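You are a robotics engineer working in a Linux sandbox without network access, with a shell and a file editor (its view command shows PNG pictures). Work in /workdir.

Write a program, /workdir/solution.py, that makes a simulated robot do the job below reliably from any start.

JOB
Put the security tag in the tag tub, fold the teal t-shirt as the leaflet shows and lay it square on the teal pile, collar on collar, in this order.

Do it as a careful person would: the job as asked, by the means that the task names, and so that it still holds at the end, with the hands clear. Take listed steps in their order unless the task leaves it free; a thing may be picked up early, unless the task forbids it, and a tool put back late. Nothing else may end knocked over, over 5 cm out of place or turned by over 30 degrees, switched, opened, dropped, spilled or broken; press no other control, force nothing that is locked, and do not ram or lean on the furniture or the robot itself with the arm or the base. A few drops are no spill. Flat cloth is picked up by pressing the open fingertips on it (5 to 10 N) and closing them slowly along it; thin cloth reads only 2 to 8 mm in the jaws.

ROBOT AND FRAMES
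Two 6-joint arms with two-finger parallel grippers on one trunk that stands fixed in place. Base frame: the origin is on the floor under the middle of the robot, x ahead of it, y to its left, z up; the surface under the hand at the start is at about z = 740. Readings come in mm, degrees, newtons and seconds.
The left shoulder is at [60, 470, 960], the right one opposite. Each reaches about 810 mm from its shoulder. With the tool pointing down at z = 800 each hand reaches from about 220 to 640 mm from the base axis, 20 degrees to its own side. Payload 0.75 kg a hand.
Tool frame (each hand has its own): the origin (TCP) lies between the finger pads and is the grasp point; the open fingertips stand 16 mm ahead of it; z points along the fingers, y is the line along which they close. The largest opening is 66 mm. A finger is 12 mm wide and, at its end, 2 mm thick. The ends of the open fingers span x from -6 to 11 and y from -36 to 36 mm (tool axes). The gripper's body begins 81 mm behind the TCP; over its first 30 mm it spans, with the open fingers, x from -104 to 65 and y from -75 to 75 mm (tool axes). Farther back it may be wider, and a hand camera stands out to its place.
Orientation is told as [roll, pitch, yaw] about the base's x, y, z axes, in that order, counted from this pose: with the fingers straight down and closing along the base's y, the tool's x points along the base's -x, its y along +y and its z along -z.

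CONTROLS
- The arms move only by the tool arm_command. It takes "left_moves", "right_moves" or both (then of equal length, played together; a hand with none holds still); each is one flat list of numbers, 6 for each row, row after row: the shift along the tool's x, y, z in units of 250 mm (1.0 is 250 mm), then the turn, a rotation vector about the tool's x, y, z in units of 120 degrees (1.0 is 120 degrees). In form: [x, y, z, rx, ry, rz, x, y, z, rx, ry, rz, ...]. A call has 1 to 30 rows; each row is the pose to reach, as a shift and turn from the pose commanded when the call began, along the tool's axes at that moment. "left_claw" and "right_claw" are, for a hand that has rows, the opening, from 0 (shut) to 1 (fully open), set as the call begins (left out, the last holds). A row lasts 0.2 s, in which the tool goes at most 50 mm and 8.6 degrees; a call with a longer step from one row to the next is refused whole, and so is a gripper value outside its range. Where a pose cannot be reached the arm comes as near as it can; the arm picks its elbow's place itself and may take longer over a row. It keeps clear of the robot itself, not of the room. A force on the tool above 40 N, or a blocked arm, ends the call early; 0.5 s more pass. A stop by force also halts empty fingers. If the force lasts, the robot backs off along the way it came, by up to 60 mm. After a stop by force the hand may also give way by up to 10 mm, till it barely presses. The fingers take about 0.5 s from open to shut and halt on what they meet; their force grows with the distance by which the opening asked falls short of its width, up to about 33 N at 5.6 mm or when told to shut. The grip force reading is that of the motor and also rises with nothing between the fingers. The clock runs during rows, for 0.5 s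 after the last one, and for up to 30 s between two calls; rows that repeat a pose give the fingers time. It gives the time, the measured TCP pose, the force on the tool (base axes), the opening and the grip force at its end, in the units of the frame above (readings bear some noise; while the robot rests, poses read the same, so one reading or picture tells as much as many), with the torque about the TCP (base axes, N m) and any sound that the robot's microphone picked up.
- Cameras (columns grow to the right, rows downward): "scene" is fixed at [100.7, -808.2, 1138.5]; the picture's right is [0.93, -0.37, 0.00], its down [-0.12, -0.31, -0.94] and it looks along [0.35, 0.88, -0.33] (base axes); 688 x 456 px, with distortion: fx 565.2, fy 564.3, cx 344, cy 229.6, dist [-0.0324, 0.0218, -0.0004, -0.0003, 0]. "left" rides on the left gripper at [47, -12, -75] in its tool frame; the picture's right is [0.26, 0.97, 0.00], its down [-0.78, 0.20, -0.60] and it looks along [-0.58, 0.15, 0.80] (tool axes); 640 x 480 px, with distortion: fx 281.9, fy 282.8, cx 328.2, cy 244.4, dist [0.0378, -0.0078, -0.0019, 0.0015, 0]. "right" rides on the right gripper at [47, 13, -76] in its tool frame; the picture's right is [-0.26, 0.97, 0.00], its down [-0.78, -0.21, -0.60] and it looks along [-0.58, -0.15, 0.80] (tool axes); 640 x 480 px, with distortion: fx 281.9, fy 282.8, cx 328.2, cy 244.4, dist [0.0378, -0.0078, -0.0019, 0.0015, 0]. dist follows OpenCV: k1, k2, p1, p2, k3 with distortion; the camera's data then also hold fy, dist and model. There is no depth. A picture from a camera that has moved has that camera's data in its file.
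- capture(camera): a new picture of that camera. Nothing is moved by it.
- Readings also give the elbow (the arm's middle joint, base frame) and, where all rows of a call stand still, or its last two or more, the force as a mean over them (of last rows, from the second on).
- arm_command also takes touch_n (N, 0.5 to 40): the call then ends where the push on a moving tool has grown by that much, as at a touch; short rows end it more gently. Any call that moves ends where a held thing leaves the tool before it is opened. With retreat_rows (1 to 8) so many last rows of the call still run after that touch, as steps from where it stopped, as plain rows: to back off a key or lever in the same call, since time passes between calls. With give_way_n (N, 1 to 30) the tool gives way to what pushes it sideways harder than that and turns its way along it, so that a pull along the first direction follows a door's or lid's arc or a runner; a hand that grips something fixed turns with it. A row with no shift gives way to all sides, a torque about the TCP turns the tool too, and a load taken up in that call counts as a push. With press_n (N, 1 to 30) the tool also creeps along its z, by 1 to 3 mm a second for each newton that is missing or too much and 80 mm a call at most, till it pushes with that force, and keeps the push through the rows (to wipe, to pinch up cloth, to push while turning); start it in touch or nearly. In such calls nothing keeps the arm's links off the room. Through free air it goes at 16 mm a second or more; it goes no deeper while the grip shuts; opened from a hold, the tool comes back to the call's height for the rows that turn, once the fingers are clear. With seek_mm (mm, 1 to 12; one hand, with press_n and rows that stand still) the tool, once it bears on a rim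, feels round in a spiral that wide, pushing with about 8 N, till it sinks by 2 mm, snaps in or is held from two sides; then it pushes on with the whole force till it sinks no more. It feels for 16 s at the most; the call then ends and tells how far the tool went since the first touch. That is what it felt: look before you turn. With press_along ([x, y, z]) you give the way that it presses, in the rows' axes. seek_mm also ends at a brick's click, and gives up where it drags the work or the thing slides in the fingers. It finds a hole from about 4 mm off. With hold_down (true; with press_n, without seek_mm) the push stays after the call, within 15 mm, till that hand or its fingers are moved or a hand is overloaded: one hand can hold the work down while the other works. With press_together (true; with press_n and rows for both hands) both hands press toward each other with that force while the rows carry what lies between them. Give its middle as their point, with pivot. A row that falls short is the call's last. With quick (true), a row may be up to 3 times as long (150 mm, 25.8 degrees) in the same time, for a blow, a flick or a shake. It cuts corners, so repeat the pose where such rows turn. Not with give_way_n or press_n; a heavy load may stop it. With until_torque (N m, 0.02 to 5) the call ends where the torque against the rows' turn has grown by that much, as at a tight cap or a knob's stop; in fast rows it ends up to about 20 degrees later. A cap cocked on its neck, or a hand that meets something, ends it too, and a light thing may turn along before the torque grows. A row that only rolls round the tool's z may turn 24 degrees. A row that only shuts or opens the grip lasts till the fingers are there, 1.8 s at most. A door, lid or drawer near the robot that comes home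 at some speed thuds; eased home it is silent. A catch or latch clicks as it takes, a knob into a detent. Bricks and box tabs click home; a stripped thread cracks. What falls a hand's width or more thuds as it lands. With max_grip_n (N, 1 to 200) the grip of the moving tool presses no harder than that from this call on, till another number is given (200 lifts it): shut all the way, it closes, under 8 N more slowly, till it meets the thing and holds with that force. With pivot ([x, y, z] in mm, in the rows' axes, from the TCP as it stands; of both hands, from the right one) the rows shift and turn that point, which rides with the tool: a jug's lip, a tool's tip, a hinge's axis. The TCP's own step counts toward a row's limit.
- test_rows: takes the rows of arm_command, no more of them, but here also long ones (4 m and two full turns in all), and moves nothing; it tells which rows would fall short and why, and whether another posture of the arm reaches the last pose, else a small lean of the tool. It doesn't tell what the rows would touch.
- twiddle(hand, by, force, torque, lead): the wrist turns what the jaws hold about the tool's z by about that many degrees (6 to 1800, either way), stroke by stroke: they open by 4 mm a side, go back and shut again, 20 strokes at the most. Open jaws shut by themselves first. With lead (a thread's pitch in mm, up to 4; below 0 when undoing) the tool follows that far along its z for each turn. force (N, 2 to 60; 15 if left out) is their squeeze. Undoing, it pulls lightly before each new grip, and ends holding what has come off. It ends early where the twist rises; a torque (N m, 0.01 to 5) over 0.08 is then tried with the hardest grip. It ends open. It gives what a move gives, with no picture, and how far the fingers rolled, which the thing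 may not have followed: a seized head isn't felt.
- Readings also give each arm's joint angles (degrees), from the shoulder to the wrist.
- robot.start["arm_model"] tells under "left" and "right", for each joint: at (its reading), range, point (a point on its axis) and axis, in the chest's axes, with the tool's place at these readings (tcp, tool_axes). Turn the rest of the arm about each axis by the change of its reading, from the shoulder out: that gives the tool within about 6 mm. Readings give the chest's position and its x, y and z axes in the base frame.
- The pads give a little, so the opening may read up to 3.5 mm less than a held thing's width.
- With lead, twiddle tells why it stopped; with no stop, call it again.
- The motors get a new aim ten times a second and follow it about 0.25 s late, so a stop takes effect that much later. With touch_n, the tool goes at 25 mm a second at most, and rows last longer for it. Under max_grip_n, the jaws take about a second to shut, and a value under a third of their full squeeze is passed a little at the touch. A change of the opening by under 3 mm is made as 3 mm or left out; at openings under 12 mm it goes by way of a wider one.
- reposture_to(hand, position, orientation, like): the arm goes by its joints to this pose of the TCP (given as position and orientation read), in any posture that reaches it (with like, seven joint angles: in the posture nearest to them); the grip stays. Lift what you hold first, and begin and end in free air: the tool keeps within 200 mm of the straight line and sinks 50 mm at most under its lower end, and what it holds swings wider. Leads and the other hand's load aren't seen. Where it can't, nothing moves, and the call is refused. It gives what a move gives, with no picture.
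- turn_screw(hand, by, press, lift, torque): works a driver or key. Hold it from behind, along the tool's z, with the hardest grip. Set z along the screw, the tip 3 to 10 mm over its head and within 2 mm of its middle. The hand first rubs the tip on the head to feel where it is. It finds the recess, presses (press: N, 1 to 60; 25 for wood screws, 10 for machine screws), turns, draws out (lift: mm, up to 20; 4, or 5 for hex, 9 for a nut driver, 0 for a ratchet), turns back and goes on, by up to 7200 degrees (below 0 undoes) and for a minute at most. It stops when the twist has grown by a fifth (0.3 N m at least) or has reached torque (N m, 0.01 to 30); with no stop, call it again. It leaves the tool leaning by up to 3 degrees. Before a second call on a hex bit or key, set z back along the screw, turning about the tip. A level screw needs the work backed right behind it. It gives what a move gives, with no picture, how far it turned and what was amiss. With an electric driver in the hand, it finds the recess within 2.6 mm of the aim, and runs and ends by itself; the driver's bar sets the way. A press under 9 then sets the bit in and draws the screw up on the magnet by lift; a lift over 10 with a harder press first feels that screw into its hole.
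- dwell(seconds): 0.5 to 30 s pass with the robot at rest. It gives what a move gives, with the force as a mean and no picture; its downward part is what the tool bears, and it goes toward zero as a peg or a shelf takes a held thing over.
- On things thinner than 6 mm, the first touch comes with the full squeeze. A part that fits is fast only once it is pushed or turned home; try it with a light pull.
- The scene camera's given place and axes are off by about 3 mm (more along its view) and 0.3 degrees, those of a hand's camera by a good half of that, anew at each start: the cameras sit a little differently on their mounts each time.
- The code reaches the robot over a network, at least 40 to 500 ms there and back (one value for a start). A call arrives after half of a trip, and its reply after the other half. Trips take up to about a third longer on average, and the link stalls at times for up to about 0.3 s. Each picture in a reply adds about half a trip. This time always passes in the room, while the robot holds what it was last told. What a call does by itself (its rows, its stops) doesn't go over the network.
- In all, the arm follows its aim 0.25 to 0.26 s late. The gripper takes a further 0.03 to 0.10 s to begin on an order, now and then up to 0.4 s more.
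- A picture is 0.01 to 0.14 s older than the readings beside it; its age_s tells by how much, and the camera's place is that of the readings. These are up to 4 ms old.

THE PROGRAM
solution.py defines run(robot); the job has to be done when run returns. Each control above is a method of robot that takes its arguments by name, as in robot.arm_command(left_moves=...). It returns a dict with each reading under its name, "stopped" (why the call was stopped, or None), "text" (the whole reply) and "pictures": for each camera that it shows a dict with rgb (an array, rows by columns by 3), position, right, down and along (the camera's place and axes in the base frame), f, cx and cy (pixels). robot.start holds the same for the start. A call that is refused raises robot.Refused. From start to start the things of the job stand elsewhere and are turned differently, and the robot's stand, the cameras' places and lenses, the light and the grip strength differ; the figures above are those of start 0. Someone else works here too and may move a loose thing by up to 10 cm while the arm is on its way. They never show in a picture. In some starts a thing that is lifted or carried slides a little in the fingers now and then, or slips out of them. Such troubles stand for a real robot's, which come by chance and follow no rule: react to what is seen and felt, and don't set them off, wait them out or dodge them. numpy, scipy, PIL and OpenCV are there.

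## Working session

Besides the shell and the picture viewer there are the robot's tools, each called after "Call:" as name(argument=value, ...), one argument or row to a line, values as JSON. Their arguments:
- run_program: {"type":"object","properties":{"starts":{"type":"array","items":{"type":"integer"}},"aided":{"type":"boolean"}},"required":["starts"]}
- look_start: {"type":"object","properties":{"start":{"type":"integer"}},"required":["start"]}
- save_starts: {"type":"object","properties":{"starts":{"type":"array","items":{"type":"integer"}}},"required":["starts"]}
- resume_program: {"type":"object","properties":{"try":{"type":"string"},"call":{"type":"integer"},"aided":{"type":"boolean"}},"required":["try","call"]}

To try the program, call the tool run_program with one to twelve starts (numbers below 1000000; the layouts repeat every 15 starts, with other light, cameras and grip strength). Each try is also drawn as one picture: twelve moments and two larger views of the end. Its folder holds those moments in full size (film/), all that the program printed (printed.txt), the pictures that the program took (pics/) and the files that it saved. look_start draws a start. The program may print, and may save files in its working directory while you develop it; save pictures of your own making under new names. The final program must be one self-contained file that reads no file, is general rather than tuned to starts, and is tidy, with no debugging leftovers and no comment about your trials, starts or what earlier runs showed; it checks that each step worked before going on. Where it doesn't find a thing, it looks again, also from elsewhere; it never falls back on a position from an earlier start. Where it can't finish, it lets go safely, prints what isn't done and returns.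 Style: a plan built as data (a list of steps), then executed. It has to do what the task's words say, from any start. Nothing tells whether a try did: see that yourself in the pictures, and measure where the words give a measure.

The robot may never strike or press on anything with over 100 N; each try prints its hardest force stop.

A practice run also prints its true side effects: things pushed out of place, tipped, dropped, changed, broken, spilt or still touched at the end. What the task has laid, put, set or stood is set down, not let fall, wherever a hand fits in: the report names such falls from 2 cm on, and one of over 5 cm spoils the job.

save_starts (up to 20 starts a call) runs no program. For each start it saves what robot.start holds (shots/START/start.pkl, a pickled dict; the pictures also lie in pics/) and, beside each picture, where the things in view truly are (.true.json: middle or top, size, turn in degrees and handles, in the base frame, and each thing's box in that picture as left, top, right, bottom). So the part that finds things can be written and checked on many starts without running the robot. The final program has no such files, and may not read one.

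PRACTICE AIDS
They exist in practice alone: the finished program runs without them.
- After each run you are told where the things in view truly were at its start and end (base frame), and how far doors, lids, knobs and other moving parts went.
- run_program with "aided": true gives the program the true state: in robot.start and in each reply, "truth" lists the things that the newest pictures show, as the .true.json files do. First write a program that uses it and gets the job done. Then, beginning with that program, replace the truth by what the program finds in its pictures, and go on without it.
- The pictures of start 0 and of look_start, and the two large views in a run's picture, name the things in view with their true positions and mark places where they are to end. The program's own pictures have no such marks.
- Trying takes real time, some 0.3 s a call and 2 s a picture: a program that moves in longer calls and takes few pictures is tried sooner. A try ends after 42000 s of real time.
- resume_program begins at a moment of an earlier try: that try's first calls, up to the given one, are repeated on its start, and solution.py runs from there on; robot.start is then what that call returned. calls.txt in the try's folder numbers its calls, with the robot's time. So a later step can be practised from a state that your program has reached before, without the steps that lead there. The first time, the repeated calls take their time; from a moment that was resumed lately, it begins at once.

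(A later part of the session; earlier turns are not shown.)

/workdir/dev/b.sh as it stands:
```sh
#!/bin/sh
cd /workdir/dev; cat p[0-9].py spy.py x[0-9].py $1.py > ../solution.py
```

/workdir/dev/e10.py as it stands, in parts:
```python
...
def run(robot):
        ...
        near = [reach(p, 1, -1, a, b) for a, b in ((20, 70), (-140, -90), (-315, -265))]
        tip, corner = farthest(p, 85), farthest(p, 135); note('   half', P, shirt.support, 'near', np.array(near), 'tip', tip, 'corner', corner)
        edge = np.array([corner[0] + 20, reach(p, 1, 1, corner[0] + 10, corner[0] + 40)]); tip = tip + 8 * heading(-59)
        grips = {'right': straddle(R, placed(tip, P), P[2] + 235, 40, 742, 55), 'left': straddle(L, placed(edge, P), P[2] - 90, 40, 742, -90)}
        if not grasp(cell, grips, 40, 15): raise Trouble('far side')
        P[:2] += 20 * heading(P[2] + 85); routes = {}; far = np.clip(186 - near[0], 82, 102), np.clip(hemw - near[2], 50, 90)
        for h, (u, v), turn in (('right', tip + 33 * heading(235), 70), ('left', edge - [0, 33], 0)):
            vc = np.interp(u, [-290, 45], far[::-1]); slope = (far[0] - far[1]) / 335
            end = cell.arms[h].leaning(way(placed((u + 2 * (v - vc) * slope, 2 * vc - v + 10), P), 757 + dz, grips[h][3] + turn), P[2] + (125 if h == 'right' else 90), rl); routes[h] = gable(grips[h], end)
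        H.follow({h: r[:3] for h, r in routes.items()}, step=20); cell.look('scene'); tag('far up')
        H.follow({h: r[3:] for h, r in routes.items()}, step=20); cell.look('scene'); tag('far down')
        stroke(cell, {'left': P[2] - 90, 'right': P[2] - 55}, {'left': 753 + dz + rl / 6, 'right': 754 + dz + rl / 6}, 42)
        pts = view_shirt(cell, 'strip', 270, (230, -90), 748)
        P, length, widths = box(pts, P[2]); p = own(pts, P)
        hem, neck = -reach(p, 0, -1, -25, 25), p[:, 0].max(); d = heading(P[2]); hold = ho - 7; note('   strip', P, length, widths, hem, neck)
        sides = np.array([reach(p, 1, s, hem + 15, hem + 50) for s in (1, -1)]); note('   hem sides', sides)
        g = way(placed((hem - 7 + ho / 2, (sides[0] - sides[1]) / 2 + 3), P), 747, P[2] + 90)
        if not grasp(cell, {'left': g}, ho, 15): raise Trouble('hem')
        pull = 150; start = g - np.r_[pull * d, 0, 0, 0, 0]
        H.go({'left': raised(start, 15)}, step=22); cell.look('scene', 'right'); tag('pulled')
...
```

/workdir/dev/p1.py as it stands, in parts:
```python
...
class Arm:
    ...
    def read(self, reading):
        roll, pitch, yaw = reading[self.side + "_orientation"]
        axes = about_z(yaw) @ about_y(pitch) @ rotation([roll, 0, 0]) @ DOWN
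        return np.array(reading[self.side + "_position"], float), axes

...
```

```bash
cd /workdir && cat dev/p0.py dev/p1.py dev/x0.py dev/x1.py
```

```text
"""Puts the security tag in its tub, folds the teal t-shirt and lays it on the teal pile."""
import cv2
import numpy as np
from scipy.linalg import block_diag

SIDES = ("left", "right")
TABLE = 740.0


class Trouble(Exception):
    """A step did not work."""


# ---------------------------------------------------------------- geometry

def rotation(vector):
    """Matrix of a rotation vector given in degrees."""
    return cv2.Rodrigues(np.radians(np.asarray(vector, float)))[0]


def rotation_vector(matrix):
    return np.degrees(cv2.Rodrigues(matrix)[0].ravel())


def about_y(angle):
    return rotation([0, angle, 0])


def about_z(angle):
    return rotation([0, 0, angle])


def heading(angle):
    return np.array([np.cos(np.radians(angle)), np.sin(np.radians(angle))])


def bearing(vector):
    return np.degrees(np.arctan2(vector[1], vector[0]))


def wrap(angle, middle=0.0, period=360.0):
    """The equivalent of an angle that is nearest to middle."""
    return (angle - middle + period / 2) % period - period / 2 + middle


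def placed(points, pose):
    """Points of a thing's own frame, with the thing at pose (x, y, turn)."""
    points = np.array(points, float)
    points[..., :2] = points[..., :2] @ about_z(pose[2])[:2, :2].T + pose[:2]
    return points


# ---------------------------------------------------------------- arms

DOWN = np.diag([-1.0, 1.0, -1.0])
UPPER_ARM, FOREARM, HAND, FINGERTIP, OPENING = 305.9, 300.0, 200.0, 16.0, 66.0
JOINT_FRICTION = np.array([0.2, 0.5, 0.5, 0.1, 0.15, 0.27])  # degrees that each joint trails by


def way(xy, z, yaw, lean=(0.0, 0.0)):
    """A waypoint: fingertips, yaw, and the degrees that the fingers lean toward x and y."""
    return np.array([xy[0], xy[1], z, yaw, lean[0], lean[1]], float)


def raised(point, by):
    return point + [0, 0, by, 0, 0, 0]


class Arm:
    """Kinematics of one arm, and what has been learnt about its errors."""

    def __init__(self, side, reading):
        self.side = side
        self.shoulder = np.array([60.0, 470.0 if side == "left" else -470.0, 960.0])
        self.offsets = np.zeros(6)  # true joint angles less those read
        self.play = np.zeros(6)  # from -1 to 1: the way that each joint last moved
        self.trim = np.zeros(6)  # shift and turn added to every command
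        self.command = self.read(reading)
        self.aim = self.waypoint(reading)
        self.angles = self.joints(*self.command)

    def read(self, reading):
        roll, pitch, yaw = reading[self.side + "_orientation"]
        axes = about_z(yaw) @ about_y(pitch) @ rotation([roll, 0, 0]) @ DOWN
        return np.array(reading[self.side + "_position"], float), axes

    def joints(self, position, axes):
        wrist = position - HAND * axes[:, 2] - self.shoulder
        span = np.linalg.norm(wrist)
        slope = np.arctan2(np.hypot(*wrist[:2]), wrist[2])
        corner = [np.arccos(min(1.0, (a * a + span * span - b * b) / (2 * a * span)))
                  for a, b in ((UPPER_ARM, FOREARM), (FOREARM, UPPER_ARM))]
        upper, fore = np.degrees([slope - corner[0], slope + corner[1]])
        m = (about_z(bearing(wrist)) @ about_y(fore)).T @ axes
        return np.array([bearing(wrist), upper, fore - upper, bearing(m[:2, 2]),
                         np.degrees(np.arccos(np.clip(m[2, 2], -1, 1))), bearing([-m[2, 0], m[2, 1]])])

    def pose(self, q):
        upper = about_z(q[0]) @ about_y(q[1])
        fore = upper @ about_y(q[2])
        axes = fore @ about_z(q[3]) @ about_y(q[4]) @ about_z(q[5])
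        return self.shoulder + UPPER_ARM * upper[:, 2] + FOREARM * fore[:, 2] + HAND * axes[:, 2], axes

    def waypoint(self, reading):
        """Where the fingertips truly are."""
        position, axes = self.pose(self.joints(*self.read(reading)) + self.offsets)
        fingers = axes[:, 2]
        lean = heading(bearing(fingers)) * np.degrees(np.arccos(np.clip(-fingers[2], -1, 1)))
        upright = rotation([-lean[1], lean[0], 0]) @ axes
        tip = position + FINGERTIP * fingers
        yaw = wrap(bearing(-upright[:2, 0]), bearing(tip - self.shoulder))
        return way(tip, tip[2], yaw, lean)

    def angles_at(self, point):
        """Joint readings that put the fingertips at a waypoint."""
        axes = rotation([point[5], -point[4], 0]) @ about_z(point[3]) @ DOWN
        return self.joints(point[:3] - FINGERTIP * axes[:, 2], axes) - self.offsets

    def offsets_prior(self):
        """Inverse covariance of the offsets: they turn the hand by degrees, yet shift it by little."""
        q = self.angles_at(way((400, self.shoulder[1] / 2), TABLE + 40, 0))
        shifts = np.array([self.pose(q + change)[0] - self.pose(q)[0] for change in np.eye(6)])
        return np.diag(np.array([1.0, 0.7, 0.7, 2.5, 2.0, 2.5]) ** -2) + shifts @ shifts.T / 2.5 ** 2

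    def reaches(self, point):
        q = self.angles_at(point)
        return q[1] < 78 and q[2] > 24 and q[4] < 122

    def within_reach(self, point, direction=None):
        """The waypoint with the least lean added, outward if not told, that the arm needs."""
        if self.reaches(point):
            return point
        if direction is None:
            direction = bearing(point[:3] - self.shoulder)
        lean = np.r_[0, 0, 0, 0, heading(direction)]
        enough = next((t for t in range(6, 61, 6) if self.reaches(point + t * lean)), None)
        if enough is None:
            raise Trouble(f"the {self.side} hand cannot reach {point[:3].round()}")
        for step in (3.0, 1.5, 0.75, 0.4):
            if self.reaches(point + (enough - step) * lean):
                enough -= step
        return point + enough * lean

    def leaning(self, point, direction, wanted):
        """The waypoint leaning toward a bearing by as much of wanted as keeps the wrist from straightening."""
        step = np.r_[0, 0, 0, 0, heading(direction)]
        for _ in range(int(wanted)):
            q = self.angles_at(point + step)
            if q[4] < 22 or abs(q[3]) > 80:
                break
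            point = point + step
        return point

    def lead(self, point):
        """The pose to command next so that the arm, for all its friction, gets to a waypoint."""
        q = self.angles_at(self.within_reach(point))
        self.play = np.clip(self.play + (q - self.angles) / 0.15, -1, 1)
        self.angles, self.aim = q, point
        position, axes = self.pose(q + JOINT_FRICTION * self.play)
        return position + self.trim[:3], rotation(self.trim[3:]) @ axes

    def rows(self, poses):
        """The poses as rows of one call."""
        (position, axes), self.command = self.command, poses[-1]
        return [float(value) for p, a in poses
                for value in np.r_[axes.T @ (p - position) / 250, rotation_vector(axes.T @ a) / 120]]

    def miss(self, reading):
        """Shift and turn from where the hand rests to where it should."""
        (position, axes), (wanted, wanted_axes) = self.read(reading), self.pose(self.angles)
        return np.r_[wanted - position, rotation_vector(wanted_axes @ axes.T)]

    def resume(self, reading):
        """Takes the place where a call left the hand as the one that was commanded."""
        self.angles = self.joints(*self.read(reading))
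        self.command = self.lead(self.waypoint(reading))


class Hands:
    """Moves both arms through waypoints."""

    def __init__(self, robot):
        self.robot = robot
        self.reading = dict(robot.start)
        self.arms = {side: Arm(side, robot.start) for side in SIDES}

    def aim(self, side):
        return self.arms[side].aim.copy()

    def width(self, side):
        return self.reading[side + "_grip_width"]

    def send(self, paths, opening=None, **options):
        for side, poses in paths.items():
            options[side + "_moves"] = self.arms[side].rows(poses)
            if opening is not None:
                options[side + "_claw"] = (opening[side] if isinstance(opening, dict) else opening) / OPENING
        reply = self.robot.arm_command(**options)
        self.reading.update(reply)
        cut_short = reply["stopped"] or ("out of reach" in reply["text"] and "a pose is out of reach")
        if cut_short:
            for side in paths:
                self.arms[side].resume(reply)
            raise Trouble(f"a move ended early: {cut_short}")

    def follow(self, routes, step=42.0, **options):
        """Plays routes of equally many waypoints together, in rows of at most step mm."""
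        legs = np.array([[self.arms[side].aim, *points] for side, points in routes.items()])
        change = np.diff(legs, axis=1)
        cuts = np.maximum(np.linalg.norm(change[..., :3], axis=2) / 5, np.linalg.norm(change[..., 3:], axis=2)).max(axis=0)
        fine = [legs[:, leg] + share * change[:, leg]
                for leg, count in enumerate(cuts) for share in np.linspace(0, 1, int(count) + 2)[1:]]
        poses = [[self.arms[side].lead(point) for side, point in zip(routes, points)] for points in fine]
        rows = [[self.arms[side].command for side in routes]]
        for now, after in zip(poses, poses[1:]):
            if any(np.linalg.norm(p - q) > step or np.linalg.norm(rotation_vector(a.T @ b)) > 8
                   for (p, a), (q, b) in zip(rows[-1], after)):
                rows.append(now)
        rows.append(poses[-1])
        for first in range(1, len(rows), 30):
            self.send(dict(zip(routes, zip(*rows[first:first + 30]))), **options)

    def go(self, targets, **options):
        self.follow({side: [point] for side, point in targets.items()}, **options)

    def stay(self, sides, rows=1, **options):
        self.send({side: [self.arms[side].command] * rows for side in sides}, **options)

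    def settle(self, sides):
        """In free air: adds what the hands miss their aims by to the commands that follow."""
        for side in sides:
            self.arms[side].trim += self.arms[side].miss(self.reading)

CENTRES={0:(501,142),1:(430,76),2:(499,60),3:(442,114),4:(464,99),5:(414,80),6:(478,105),7:(489,132),8:(462,107),9:(431,35),10:(434,-29),11:(433,118),12:(431,1),13:(419,25),14:(443,178)}
def layout(robot):
    t=[t for t in robot.start['truth'] if t['name']=='teal t-shirt'][0]['centre']
    return min(CENTRES,key=lambda k:np.hypot(CENTRES[k][0]-t[0],CENTRES[k][1]-t[1]))
def tag(name):
    LOG[-1].setdefault('tags', []).append(name); note('####', name)
def shirt_truth():
    for d in LOG[::-1]:
        for t in d.get('truth', []):
            if 'own_corners' in t: return t
def level_grip(arm, xy, z, axis, near_yaw=None):
    out = bearing(np.array(xy[:2]) - arm.shoulder[:2])
    yaw = wrap(axis - 90, out if near_yaw is None else near_yaw, 180)
    try: point = arm.within_reach(way(xy, z - 14, yaw), wrap(yaw, out, 180))
    except Trouble: point = arm.within_reach(way(xy, z - 14, yaw))
    return raised(point, 14 + 6 * np.sin(np.radians(np.linalg.norm(point[4:]))))
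def trace(cell, points, pose, views, rough=(40, 30, 20, 12), spread=5):
    rigid = Shape("teal", points, pose, False)
    fit([rigid], views, limits=rough)
    shape = Shape("teal", points, rigid.pose, False, supple(points, spread))
    fit([shape], views, limits=(25, 15, 10, 6))
    note('   trace', shape.pose, shape.support)
    return shape
def overview(cell, name=''):
    views = cell.look_from({'left': way((430, 360), 1070, -90), 'right': way((400, -200), 1070, 85)}) + cell.look('scene')
    tag('ov ' + name); return views
def slide(cell, starts, ends, press=12, opening=66):
    H = cell.hands
    H.follow({s: [raised(p, 70), raised(p, 22)] for s, p in starts.items()}, opening=opening); H.settle(starts)
    H.go({s: raised(p, -press) for s, p in starts.items()}, step=20)
    H.go({s: raised(p, -press) for s, p in ends.items()}, step=15)
    H.go({s: raised(p, 60) for s, p in ends.items()}, step=25)
def edge_grip(cell, side, edge, inward, tilt, opening, outside, advance, press, near_yaw=None):
    H = cell.hands; d = heading(inward); c, s = heading(tilt); half = opening / 2 + 1
    xy = edge[:2] + (half * c - outside) * d
    if tilt: g = way(xy, 740 + half * s, wrap(inward + 90, bearing(xy - cell.arms[side].shoulder[:2]) if near_yaw is None else near_yaw, 180), tilt * d)
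    else: g = level_grip(cell.arms[side], xy, 742, inward, near_yaw)
    H.follow({side: [raised(g, 70), raised(g, 22)]}, opening=opening); H.settle([side])
    H.go({side: raised(g, -press)}, step=14)
    g = g + np.r_[advance * d, 0, 0, 0, 0]
    if advance: H.go({side: raised(g, -press)}, step=8)
    cell.look(side); tag('before ' + side)
    H.stay([side], opening=0)
    return g

FINE = np.stack(np.meshgrid(np.arange(140, 780, 2.0), np.arange(-640, 700, 2.0)), -1)

def silhouette(cell, views, z):
    """The shirt's outline on the table, as points."""
    points = np.dstack([FINE, np.full(FINE.shape[:2], z)]); votes = 0
    for view in views:
        eye = view.frame()[0]; pile = cell.pile.points()
        shadow = eye[:2] + (pile[:, :2] - eye[:2]) * ((eye[2] - z) / (eye[2] - pile[:, 2:]))
        clear = 1 - footprint((shadow - FINE[0, 0]) * 2, 24, 0, FINE.shape[:2], True)
        votes = votes + view.sample("teal", points) * clear - view.sample("table", points)
    cells = cv2.morphologyEx((cv2.GaussianBlur(votes, (0, 0), 1.0) > 0.3).astype(np.uint8), cv2.MORPH_CLOSE, np.ones((5, 5)))
    contour = max(cv2.findContours(cells, cv2.RETR_EXTERNAL, cv2.CHAIN_APPROX_NONE)[0], key=cv2.contourArea)
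    out = FINE[0, 0] + 2.0 * contour[:, 0]
    LOG[-1]['contour'] = out
    return out

def own(points, pose):
    return (np.asarray(points)[..., :2] - pose[:2]) @ about_z(pose[2])[:2, :2]

def farthest(points, direction):
    reach = points @ heading(direction)
    return points[reach > reach.max() - 2].mean(axis=0)

def border(points, direction, low, high):
    """How far the points reach toward a bearing, within a band across it."""
    along, across = own(points, [0, 0, direction]).T
    steps = np.arange(low, high, 4.0)
    return np.median([along[np.abs(across - s) <= 2].max() for s in steps if (np.abs(across - s) <= 2).any()])

def box(points, turn):
    """Middle, turn, length and width of a roughly oblong outline."""
    for _ in range(3):
        p = own(points, [0, 0, turn]); low, high = np.percentile(p, [3, 97], axis=0); mid = (low + high) / 2; half = (high - low) / 2; p = p - mid
        ends = [(border(p, 90, -b, -a), -border(p, -90, a, b)) for a, b in (np.array([-.8, -.3]) * half[0], np.array([.2, .7]) * half[0])]
        centre = np.mean(ends, axis=1); front, back = border(p, 0, -.7 * half[1], .7 * half[1]), -border(p, 180, -.7 * half[1], .7 * half[1])
        middle = placed(mid + [(front + back) / 2, centre.mean()], [0, 0, turn])
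        turn = turn + np.degrees(np.arctan2(centre[1] - centre[0], half[0]))
    return np.r_[middle, turn], front - back, -np.diff(ends, axis=1).ravel()

def view_shirt(cell, name, x, ys, z=745):
    views = cell.look_from({'left': way((x, ys[0]), 1090, 0), 'right': way((x, ys[1]), 1090, 0)})
    cell.look('scene'); tag('ov ' + name)
    return silhouette(cell, views, z)

def firm(arm, point):
    """The waypoint that presses the fingertips on the spot with about 10 N."""
    return raised(point, -np.clip(2 + (np.linalg.norm(point[:2] - arm.shoulder[:2]) - 300) / 35, 3, 12))

def press_on(cell, spots, opening):
    H = cell.hands
    H.follow({s: [raised(p, 65), raised(p, 20)] for s, p in spots.items()}, opening=opening); H.settle(spots)
    aims = {s: firm(cell.arms[s], p) for s, p in spots.items()}
    H.go(aims, step=12)
    short = {s: spots[s][2] - cell.arms[s].waypoint(H.reading)[2] for s in spots}; note('   short', short)
    if max(short.values()) > 3:
        for s in spots: cell.arms[s].trim[2] -= np.clip(short[s], 0, 5)
        H.go(aims, step=12)

def grasp(cell, grips, opening, lift=22):
    H = cell.hands
    press_on(cell, grips, opening); cell.look(*grips); tag('before')
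    H.stay(grips, opening=0)
    H.go({s: raised(g, lift) for s, g in grips.items()}, step=20)
    return min(H.width(s) for s in grips) > 0.8

def drag(cell, spots, start, goal, z, axis=90, opening=66):
    H = cell.hands
    def at(pose, near): return {s: level_grip(cell.arms[s], placed(p, pose), z, pose[2] + axis, near.get(s)) for s, p in spots.items()}
    mid = at((start + goal) / 2, {}); near = {s: p[3] for s, p in mid.items()}
    press_on(cell, at(start, near), opening)
    path = [at(start + t * (goal - start), near) for t in np.linspace(0, 1, 7)[1:]]
    H.follow({s: [firm(cell.arms[s], p[s]) for p in path] for s in spots}, step=16)
    H.go({s: raised(p, 70) for s, p in path[-1].items()}, step=25)

def stroke(cell, ways, z, length=48, opening=20):
    H = cell.hands
    H.stay(ways, opening=opening)
    at = lambda s, d, zz: np.r_[H.aim(s)[:2] + d * heading(ways[s]), zz, H.aim(s)[3:]]
    H.follow({s: [at(s, 14, z[s]), at(s, length, z[s]), at(s, length + 5, z[s] + 70)] for s in ways}, step=15)

def swing(start, crease, end, shares, rise=.85):
    r = np.linalg.norm(end[:2] - crease[:2])
    return [np.r_[crease[:2] + (end[:2] - crease[:2]) * -np.cos(np.pi * t), max(745 + rise * r * np.sin(np.pi * t), end[2] * (t > .5)), start[3:] + t * (end[3:] - start[3:])] for t in shares] + [end]

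def straddle(arm, edge, inward, opening, z, near_yaw, outside=7):
    return level_grip(arm, edge[:2] + (opening / 2 - outside) * heading(inward), z, inward, near_yaw)

def gable(start, end, rise=.92):
    """Waypoints that fold cloth over while it hangs straight down from the fingers."""
    r = np.linalg.norm(end[:2] - start[:2]) / 2
    return [np.r_[(start + t * (end - start))[:2], max(744 + rise * r * h, end[2] * (t > .5) + 3), (start + t * (end - start))[3:]] for t, h in ((.12, .3), (.44, .95), (.56, 1), (.9, .28))] + [end]

def reach(p, axis, sign, low, high):
    band = p[(p[:, 1 - axis] > low) & (p[:, 1 - axis] < high), axis] * sign
    return np.median(band[band > band.max() - 8])
```

```bash
cd /workdir && python3 - <<'E'
s=open('dev/e10.py').read()
s=s.replace("P[2] + (125 if h == 'right' else 90), rl); routes","P[2] + (125 if h == 'right' else 90), rl if h == 'left' else min(rl, 10)); routes")
s=s.replace("'right': 754 + dz + rl / 6}","'right': 754 + dz + min(rl, 10) / 6}")
open('dev/e10.py','w').write(s)
E
dev/b.sh e10 && timeout 500 python3 dev/fake.py 2 3 7 9 13 2>&1 | tail -30; cat dev/p2.py dev/p3.py dev/p4.py dev/spy.py
```

```text
  call 48 BODY right [146. -57. 838.] [277. -91. 771.]
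2 cpu 1.0 [] 100 t=145.4 w=
3 cpu 1.0 [] 100 t=144.6 w=
7 cpu 1.0 [] 100 t=145.0 w=
9 cpu 1.0 [] 100 t=143.0 w=
  call 48 BODY right [146. -57. 835.] [277. -91. 768.]
13 cpu 1.0 [] 100 t=144.0 w=


# ---------------------------------------------------------------- seeing

class View:
    """One picture, sorted into the colours of the table and of the things on it."""

    def __init__(self, picture, mount, arm=None, reading=None):
        self.mount, self.arm = mount, arm
        self.position = np.array(picture["position"], float)
        self.axes = np.array([picture["right"], picture["down"], picture["along"]], float).T
        self.matrix = np.array([[picture["f"], 0, picture["cx"]], [0, picture["fy"], picture["cy"]], [0, 0, 1]])
        self.distortion = np.array(picture["dist"], float)
        self.angles = arm.joints(*arm.read(reading)) if arm else None
        self.found = {}
        image = np.log(cv2.GaussianBlur(picture["rgb"].astype(np.float32), (0, 0), 0.8) + 6)
        red, green, blue = np.moveaxis(image, 2, 0)
        brown = (red - green > 0.08) & (red - green < 0.45) & (green - blue > 0) & (green - blue < 0.45) & (red > 4.5)
        brown &= np.abs(red - 2 * green + blue) < 0.2
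        red, green, blue = np.moveaxis(image - (np.median(image[brown], axis=0) if brown.any() else 0), 2, 0)
        cool, yellow = (green + blue) / 2 - red, green - blue
        self.levels = {"teal": cool, "yellow": yellow, "white": cool}
        masks = {"table": (np.abs(cool) < 0.16) & (np.abs(yellow) < 0.17) & (green > -0.75),
                 "teal": (cool > 0.6) & (yellow < 0) & (yellow > -0.5) & (green > -0.8),
                 "yellow": (yellow > 0.35) & (green - red > -0.15) & (green - red < 0.25) & (green > -0.6),
                 "white": (cool > 0.19) & (cool < 0.6) & (yellow < -0.08) & (green > -0.5),
                 "pale": (cool > 0.15) & (cool < 0.6) & (green > 0.15),
                 "orange": (cool < -0.1) & (red > 0)}
        self.masks = {name: cv2.morphologyEx(mask.astype(np.uint8), cv2.MORPH_OPEN, np.ones((3, 3)))
                      for name, mask in masks.items()}

    def frame(self):
        """The camera's place and axes, corrected by the calibration."""
        position, axes = self.position + self.axes @ self.mount[:3], self.axes @ rotation(self.mount[3:])
        if self.arm is None:
            return position, axes
        (read, read_axes), (true, true_axes) = self.arm.pose(self.angles), self.arm.pose(self.angles + self.arm.offsets)
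        turn = true_axes @ read_axes.T
        return true + turn @ (position - read), turn @ axes

    def sample(self, name, points):
        """A colour's mask at points of the room; 0 outside the picture."""
        position, axes = self.frame()
        x, y, z = np.moveaxis((points - position) @ axes, -1, 0)
        x, y = x / np.maximum(z, 1), y / np.maximum(z, 1)
        square = np.minimum(x * x + y * y, 3)
        k1, k2, p1, p2, _ = self.distortion
        scale = 1 + k1 * square + k2 * square ** 2
        column = self.matrix[0, 0] * (x * scale + 2 * p1 * x * y + p2 * (square + 2 * x * x)) + self.matrix[0, 2]
        row = self.matrix[1, 1] * (y * scale + 2 * p2 * x * y + p1 * (square + 2 * y * y)) + self.matrix[1, 2]
        return pick(self.masks[name], np.stack([column, row], -1)).astype(np.float32)

    def edges(self, colour):
        """Where a colour borders on what it lies on: rays (x/z, y/z) and outward directions."""
        if colour not in self.found:
            mask, level = self.masks[colour], self.levels[colour]
            contours = cv2.findContours(mask, cv2.RETR_LIST, cv2.CHAIN_APPROX_NONE)[0]
            spots = np.vstack([c[::4, 0] for c in contours if len(c) > 16] + [[[0, 0]]])
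            soft = cv2.GaussianBlur(mask.astype(np.float32), (0, 0), 2.0)
            outward = -np.stack([cv2.Sobel(soft, cv2.CV_32F, *d)[spots[:, 1], spots[:, 0]] for d in ((1, 0), (0, 1))], 1)
            outward /= np.linalg.norm(outward, axis=1, keepdims=True) + 1e-9
            across = spots[:, None] + outward[:, None] * np.arange(-2.5, 6.6, 0.5)[:, None]
            ground = self.masks["table"] | self.masks["teal"] & ~mask
            clean = (pick(mask, across[:, :1]) * pick(ground, across[:, -3:])).all(axis=1)
            profile = pick(np.exp(-level), across, cv2.INTER_LINEAR)
            inside = np.clip((profile - profile[:, -1:]) / (profile[:, :1] - profile[:, -1:] + 1e-6), 0, 1)
            pixels = spots + outward * (inside.sum(axis=1, keepdims=True) / 2 - 2.75)
            rays = cv2.undistortPoints(pixels[:, None], self.matrix, self.distortion)[:, 0]
            self.found[colour] = rays[clean], outward[clean]
        return self.found[colour]


def pick(image, pixels, mode=cv2.INTER_NEAREST):
    pixels = np.clip(pixels, -9, 9999).astype(np.float32)
    return cv2.remap(image, pixels[..., 0], pixels[..., 1], mode)


class Shape:
    """A thing's model: flat outline or convex solid, at a pose that the pictures refine."""

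    def __init__(self, colour, points, pose, solid=True, play=()):
        """play: (shifts of the points for one unit, likely units) for each way the shape may vary."""
        self.colour, self.base, self.solid = colour, np.array(points, float), solid
        self.modes = np.array([mode for mode, _ in play]).reshape(len(play), *self.base.shape)
        self.values = np.r_[pose, np.zeros(len(play))]
        self.spread = np.r_[60.0, 60.0, 25.0, [spread for _, spread in play]]
        self.support = 0.0

    @property
    def pose(self):
        return self.values[:3]

    def own_points(self):
        return self.base + np.tensordot(self.values[3:], self.modes, 1)

    def points(self):
        return placed(self.own_points(), self.pose)

    def match(self, view, limit):
        """Pairs a view's edges with sides of the silhouette: rays, ends of the sides, and noise."""
        position, axes = view.frame()
        seen = (self.points() - position) @ axes
        ahead = np.flatnonzero(seen[:, 2] > 15)
        flat = seen[:, :2] / np.maximum(seen[:, 2:], 15)
        if self.solid and len(ahead) > 2:
            first = ahead[cv2.convexHull(flat[ahead].astype(np.float32), clockwise=True, returnPoints=False).ravel()]
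            second = np.roll(first, -1)
        else:
            first = ahead[np.isin((ahead + 1) % len(seen), ahead)]
            second = (first + 1) % len(seen)
        rays, outward = view.edges(self.colour)
        if not len(first) or not len(rays):
            return rays[:0], first[:0], second[:0], np.zeros(0)
        side = flat[second] - flat[first]
        length = np.linalg.norm(side, axis=1) + 1e-9
        to = rays[:, None] - flat[first]
        share = np.clip((to * side).sum(axis=2) / length ** 2, 0, 1)
        depth = 1 / ((1 - share) / seen[first, 2] + share / seen[second, 2])
        gap = np.linalg.norm(to - share[..., None] * side, axis=2) * depth
        gap[outward @ (side[:, ::-1] * [-1, 1]).T < 0.7 * length] = np.inf
        index, nearest = np.arange(len(rays)), gap.argmin(axis=1)
        keep = gap[index, nearest] < limit
        noise = np.hypot(0.7 / view.matrix[0, 0], 1.5 / depth[index, nearest])
        return rays[keep], first[nearest][keep], second[nearest][keep], noise[keep]


def fit(shapes, views, calibration=(), limits=(45, 30, 20, 12, 8, 6, 5)):
    """Fits shapes, and the given calibration values, to the edges in the views.

    calibration lists (array, inverse covariance about zero); the arrays are changed in place.
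    """
    blocks = [(shape.values, np.diag(shape.spread ** -2)) for shape in shapes] + list(calibration)
    prior = block_diag(*[matrix for _, matrix in blocks])
    expected = np.concatenate([np.r_[shape.pose, np.zeros(len(shape.modes))] for shape in shapes]
                              + [np.zeros(len(array)) for array, _ in calibration])

    def errors(pairs):
        frames = {view: view.frame() for view in views}
        points = {shape: shape.points() for shape in shapes}
        found = []
        for (shape, view), (rays, first, second, noise) in pairs.items():
            seen = (points[shape] - frames[view][0]) @ frames[view][1]
            plane = np.cross(seen[first], seen[second])
            found.append(((plane[:, :2] * rays).sum(axis=1) + plane[:, 2]) / np.hypot(*plane[:, :2].T) / noise)
        return np.concatenate(found)

    for limit in limits:
        pairs = {(shape, view): shape.match(view, limit) for shape in shapes for view in views}
        error, slopes = errors(pairs), []
        for array, _ in blocks:
            for k in range(len(array)):
                array[k] += 0.01
                slopes.append((errors(pairs) - error) / 0.01)
                array[k] -= 0.01
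        slopes, now, change = np.array(slopes).T, np.concatenate([a for a, _ in blocks]), np.zeros(len(prior))
        for _ in range(4):
            weighted = slopes.T * 0.15 / ((limit / 5) ** 2 + (error + slopes @ change) ** 2)
            change = np.linalg.solve(weighted @ slopes + prior, prior @ (expected - now) - weighted @ error)
        for array, _ in blocks:
            array += change[:len(array)]
            change = change[len(array):]
    for shape in shapes:
        shape.support = sum(len(shape.match(view, limits[-1])[0]) for view in views)


CELL = 4.0
MAP_CORNER = np.array([120.0, -760.0])
MAP = np.stack(np.meshgrid(np.arange(120, 860, CELL), np.arange(-760, 760, CELL)), -1)


def evidence(views, colour, z):
    """A map of the table at height z: near 1 where the views show a colour, near -1 where they don't."""
    points = np.dstack([MAP, np.full(MAP.shape[:2], z)])
    present = sum(view.sample(colour, points) for view in views)
    absent = sum(view.sample(name, points) for view in views for name in ("table", "teal") if name != colour)
    return (present - absent) / (present + absent + 0.5)


def footprint(points, margin=0.0, corner=MAP_CORNER, size=MAP.shape[:2], solid=False):
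    """The cells of a map that an outline covers."""
    cells = np.zeros(size, np.uint8)
    outline = np.round((np.asarray(points)[:, :2] - corner) / CELL * 16).astype(np.int32)
    outline = cv2.convexHull(outline) if solid else outline
    cv2.fillPoly(cells, [outline], 1, shift=4)
    if margin:
        cv2.polylines(cells, [outline], True, 1, int(2 * margin / CELL), shift=4)
    return cells.astype(np.float32)


def search(chart, points, turns, solid=True):
    """The pose at which an outline best fits a map, and a score of 1 for a full fit."""
    half = int(np.linalg.norm(np.asarray(points)[:, :2], axis=1).max() / CELL) + 9
    best = np.zeros(3), -1.0
    for turn in turns:
        inner, near, outer = (footprint(placed(points, [0, 0, turn]), margin, -half * CELL, (2 * half + 1,) * 2, solid)
                              for margin in (0, 10, 26))
        pattern = inner / inner.sum() - (outer - near) / (outer - near).sum()
        _, score, _, cell = cv2.minMaxLoc(cv2.filter2D(chart, -1, pattern / 2, borderType=cv2.BORDER_CONSTANT))
        if score > best[1]:
            best = np.r_[MAP_CORNER + CELL * np.array(cell), turn], score
    return best


def rounded_box(length, width, radius, levels):
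    """Points on a box with round corners; levels lists (z, inset)."""
    return np.array([[*(np.sign(heading(corner + 45)) * (np.array([length, width]) / 2 - radius - inset)
                        + radius * heading(corner + turn)), z]
                     for z, inset in levels for corner in (0, 90, 180, 270) for turn in (0, 45, 90)])


def stretches(points, spread):
    """Play in a shape's length and width, in mm."""
    return [(np.outer(np.sign(points[:, axis]) / 2, np.eye(3)[axis]), spread) for axis in (0, 1)]


# ---------------------------------------------------------------- the things

# The shirt's own frame: x toward the collar, the origin midway between the tips of the sleeves.
# It comes face up, with the hem thrown slantwise over the chest.
RUMPLED = [(-87, 204, 742), (-73, 167, 742), (-125, 168, 743), (-180, 169, 744), (-248, 213, 746), (-276, 171, 750),
           (-232, 88, 750), (-190, 6, 750), (-146, -80, 750), (-101, -163, 749), (-76, -167, 742), (-87, -204, 742),
           (1, -262, 742), (37, -207, 742), (68, -151, 742), (109, -52, 742), (100, -35, 742), (95, 0, 742),
           (100, 35, 742), (109, 52, 742), (68, 151, 742), (37, 207, 742), (1, 262, 742)]
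THROWN_CORNER = (26, 26, 747)
COLLAR = [(109, -52, 742), (100, -35, 742), (95, 0, 742), (100, 35, 742), (109, 52, 742)]
OPEN_SIDE = [(68, 151, 742), (37, 207, 742), (1, 262, 742), (-87, 204, 742), (-74, 167, 742), (-200, 168, 742),
             (-335, 168, 742)]
FOLDED_SIDE = [(92, 94, 746), (-20, 94, 747), (-120, 94, 747), (-230, 94, 747), (-335, 94, 746)]
PACKET_SIDE = [(92, 94, 748), (-10, 94, 750), (-112, 90, 750), (-120, 45, 750)]
PILE = [(x, side * y, z) for side in (1, -1) for x, y, z in [
    (-117, 0, 746), (-114, 62, 746), (-106, 83, 746), (20, 91, 746), (90, 93, 746), (112, 53, 746),
    (-111, 0, 795), (-108, 60, 795), (-102, 84, 795), (20, 92, 795), (87, 90, 795), (98, 53, 795)]]
TUB = rounded_box(131, 81, 8, [(741, 3), (780, 0)])
TAG = np.vstack([rounded_box(60, 22, 6, [(741, 0), (750, 0)]), rounded_box(24, 24, 11, [(752, 0), (763, 4)]) + [18, 0, 0]])


def outline(near, far):
    """The outline of the shirt face down, from its two sides, each listed from the collar on."""
    middle = (np.array(near[-1]) + far[-1]) * [0.5, 0, 0.5]
    return np.vstack([COLLAR, far, middle, np.array(near[::-1]) * [1, -1, 1]])


def supple(points, spread):
    """Play in each corner of an outline, in mm."""
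    return [(np.outer(corner, axis), spread) for corner in np.eye(len(points)) for axis in np.eye(3)[:2]]


class Cell:
    """The robot, and what it knows of the table."""

    def __init__(self, robot):
        self.robot = robot
        self.hands = Hands(robot)
        self.arms = self.hands.arms
        self.mounts = {camera: np.zeros(6) for camera in (*SIDES, "scene")}
        self.views = self.take_in(robot.start)
        self.shirt = self.pile = self.tub = self.tag = None

    def take_in(self, reply):
        return [View(picture, self.mounts[camera], self.arms.get(camera), self.hands.reading)
                for camera, picture in reply["pictures"].items()]

    def look(self, *cameras):
        return [view for camera in cameras for view in self.take_in(self.robot.capture(camera=camera))]

    def look_from(self, posts):
        self.hands.go(posts, opening=OPENING)
        return self.look(*posts)

    def calibration(self):
        mount = np.diag(np.array([1.5, 1.5, 1.5, 0.15, 0.15, 0.15]) ** -2)
        return ([(arm.offsets, arm.offsets_prior()) for arm in self.arms.values()]
                + [(values, mount if camera in SIDES else mount / 3) for camera, values in self.mounts.items()])


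def find(views, colour, points, z, turns, least, mask=1.0, solid=True):
    """The shape of a thing that the views show, or None."""
    pose, score = search(evidence(views, colour, z) * mask, points, turns, solid)
    return Shape(colour, points, pose, solid) if score >= least else None


SURVEY = [{"left": way((260, 200), 1115, 0), "right": way((260, -260), 1115, 0)},
          {"left": way((400, 330), 1100, -80), "right": way((400, -330), 1100, 80)}]


def survey(cell):
    for posts in SURVEY:
        cell.views += cell.look_from(posts)
    views = cell.views
    cell.shirt = find(views, "teal", RUMPLED, 744, range(-180, 180, 5), 0.5, solid=False)
    fit([cell.shirt], views, cell.calibration(), (70, 50, 35, 25, 15, 10))
    cell.pile = find(views, "teal", PILE, 780, range(-45, 46, 6), 0.5, 1 - footprint(cell.shirt.points(), 20))
    cell.tub = find(views, "yellow", TUB, 760, range(-90, 90, 10), 0.4)
    fit([cell.shirt, cell.pile, cell.tub], views, cell.calibration(), (25, 15, 10, 7, 5))
    cell.tag = find_tag(views)


def find_tag(views, mask=1.0):
    found = find(views, "white", TAG, 750, range(-90, 90, 15), 0.4, mask)
    if found is None:
        return None
    both = [Shape("white", TAG, found.pose + [0, 0, turn]) for turn in (0, 180)]
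    for shape in both:
        fit([shape], views, limits=(12, 8, 5, 4, 1.5))
    return max(both, key=lambda shape: shape.support)


def free_spot(cell, views):
    """A bare place on the table that both hands reach."""
    bare = evidence(views, "teal", TABLE + 2) < -0.5
    room = cv2.distanceTransform(bare.astype(np.uint8), cv2.DIST_L2, 5) * CELL
    for arm in cell.arms.values():
        room[np.linalg.norm(MAP - arm.shoulder[:2], axis=2) > 580] = 0
    room[MAP[..., 0] < 280] = 0
    return MAP.reshape(-1, 2)[room.argmax()]


def move_tag(cell):
    hands = cell.hands
    spot = free_spot(cell, cell.views)
    note('tag', cell.tag.pose, 'spot', spot)
    for side in SIDES:
        yaw = wrap(cell.tag.pose[2], -30 if side == "left" else 20, 180)
        hands.go({side: way(cell.tag.pose, TABLE + 90, yaw)}, opening=OPENING)
        views = cell.look(side)
        cell.tag = find_tag(views, footprint([cell.tag.pose, cell.tag.pose], 150))
        note('tag', cell.tag.pose, cell.tag.support)
        yaw = wrap(cell.tag.pose[2], yaw, 180)
        grip = way(placed([3, 0], cell.tag.pose), TABLE + 4, yaw)
        hands.go({side: raised(grip, 35)}, opening=46)
        hands.settle([side])
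        hands.go({side: grip}, step=20)
        hands.stay([side], opening=0)
        if side == "left":
            goal = way(spot, TABLE + 5, 0)
            hands.follow({side: [raised(grip, 32), raised(goal, 32)]})
        else:
            across = wrap(cell.tub.pose[2] + 90, 0, 180)
            goal = way(cell.tub.pose, TABLE + 10, across - 40 * np.sign(across), (-max(0, 280 - cell.tub.pose[0]) / 3, 0))
            hands.follow({side: [raised(grip, 50), raised(goal, 45)]})
            cell.look(side)
        hands.settle([side])
        hands.go({side: goal}, step=20)
        hands.stay([side], opening=hands.width(side) + 9)
        hands.go({side: raised(goal, 90)})
        cell.tag.values[:3] = [*spot, cell.tag.pose[2] - yaw]
        cell.look_from({side: way((400, 300 if side == "left" else -250), 1000, -70 if side == "left" else 0)})


import pickle, time
np.set_printoptions(precision=1, suppress=True, linewidth=200)
LOG = []
def note(*a):
    with open('notes.txt', 'a') as f: print(*a, file=f)
class Spy:
    def __init__(s, robot):
        s.r = robot; s.start = robot.start; s.Refused = robot.Refused; s.hands = None; s.n = 0; s.t0 = time.time()
        LOG.append({**robot.start, 'call': 'start'})
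    def __getattr__(s, name):
        def f(**kw):
            rep = getattr(s.r, name)(**kw); s.n += 1
            d = {**rep, 'call': name, 'n': s.n, 'args': {k: v for k, v in kw.items() if 'moves' not in k}}; LOG.append(d)
            if name == 'arm_command':
                for h in SIDES:
                    if h + '_moves' in kw and s.hands:
                        a = s.hands.arms[h]; m = a.miss(rep); d[h + '_dbg'] = dict(angles=a.angles.copy(), play=a.play.copy(), trim=a.trim.copy(), aim=a.aim.copy(), offsets=a.offsets.copy())
                        note(f"{s.n:3d} t={rep['time']:.1f} w={time.time()-s.t0:.0f} {h[0]} n={len(kw[h+'_moves'])//6} at={a.waypoint(rep)} miss={m[:3]} F={np.array(rep[h+'_ft_force'])} g={rep[h+'_grip_width']} gf={rep[h+'_finger_force']} {str(rep['stopped'])[:90] if rep['stopped'] else ''}")
            else: note(f"{s.n:3d} {name} {kw if name!='test_rows' else ''}")
            for t in rep.get('truth', []):
                if t['name'] == 'teal t-shirt' and name == 'capture' and kw['camera'] == 'scene': note('    SHIRT', t.get('own_corners'), 'neck', t.get('neck'), 'top', t.get('top_z'), 'open', t.get('lies_open'))
            return rep
        return f
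    def save(s):
        for d in LOG:
            for p in d.get('pictures', {}).values():
                if not isinstance(p['rgb'], bytes): p['rgb'] = cv2.imencode('.png', p['rgb'])[1].tobytes()
        pickle.dump(LOG, open('log.pkl', 'wb'))
```

```bash
cd /workdir && sed -i 's/min(rl, 10)/min(rl, 5)/g' dev/e10.py && dev/b.sh e10 && timeout 500 python3 dev/fake.py 2 13 2>&1 | tail -30
```

```text
2 cpu 1.0 [] 100 t=145.2 w=
13 cpu 1.0 [] 100 t=143.8 w=
```

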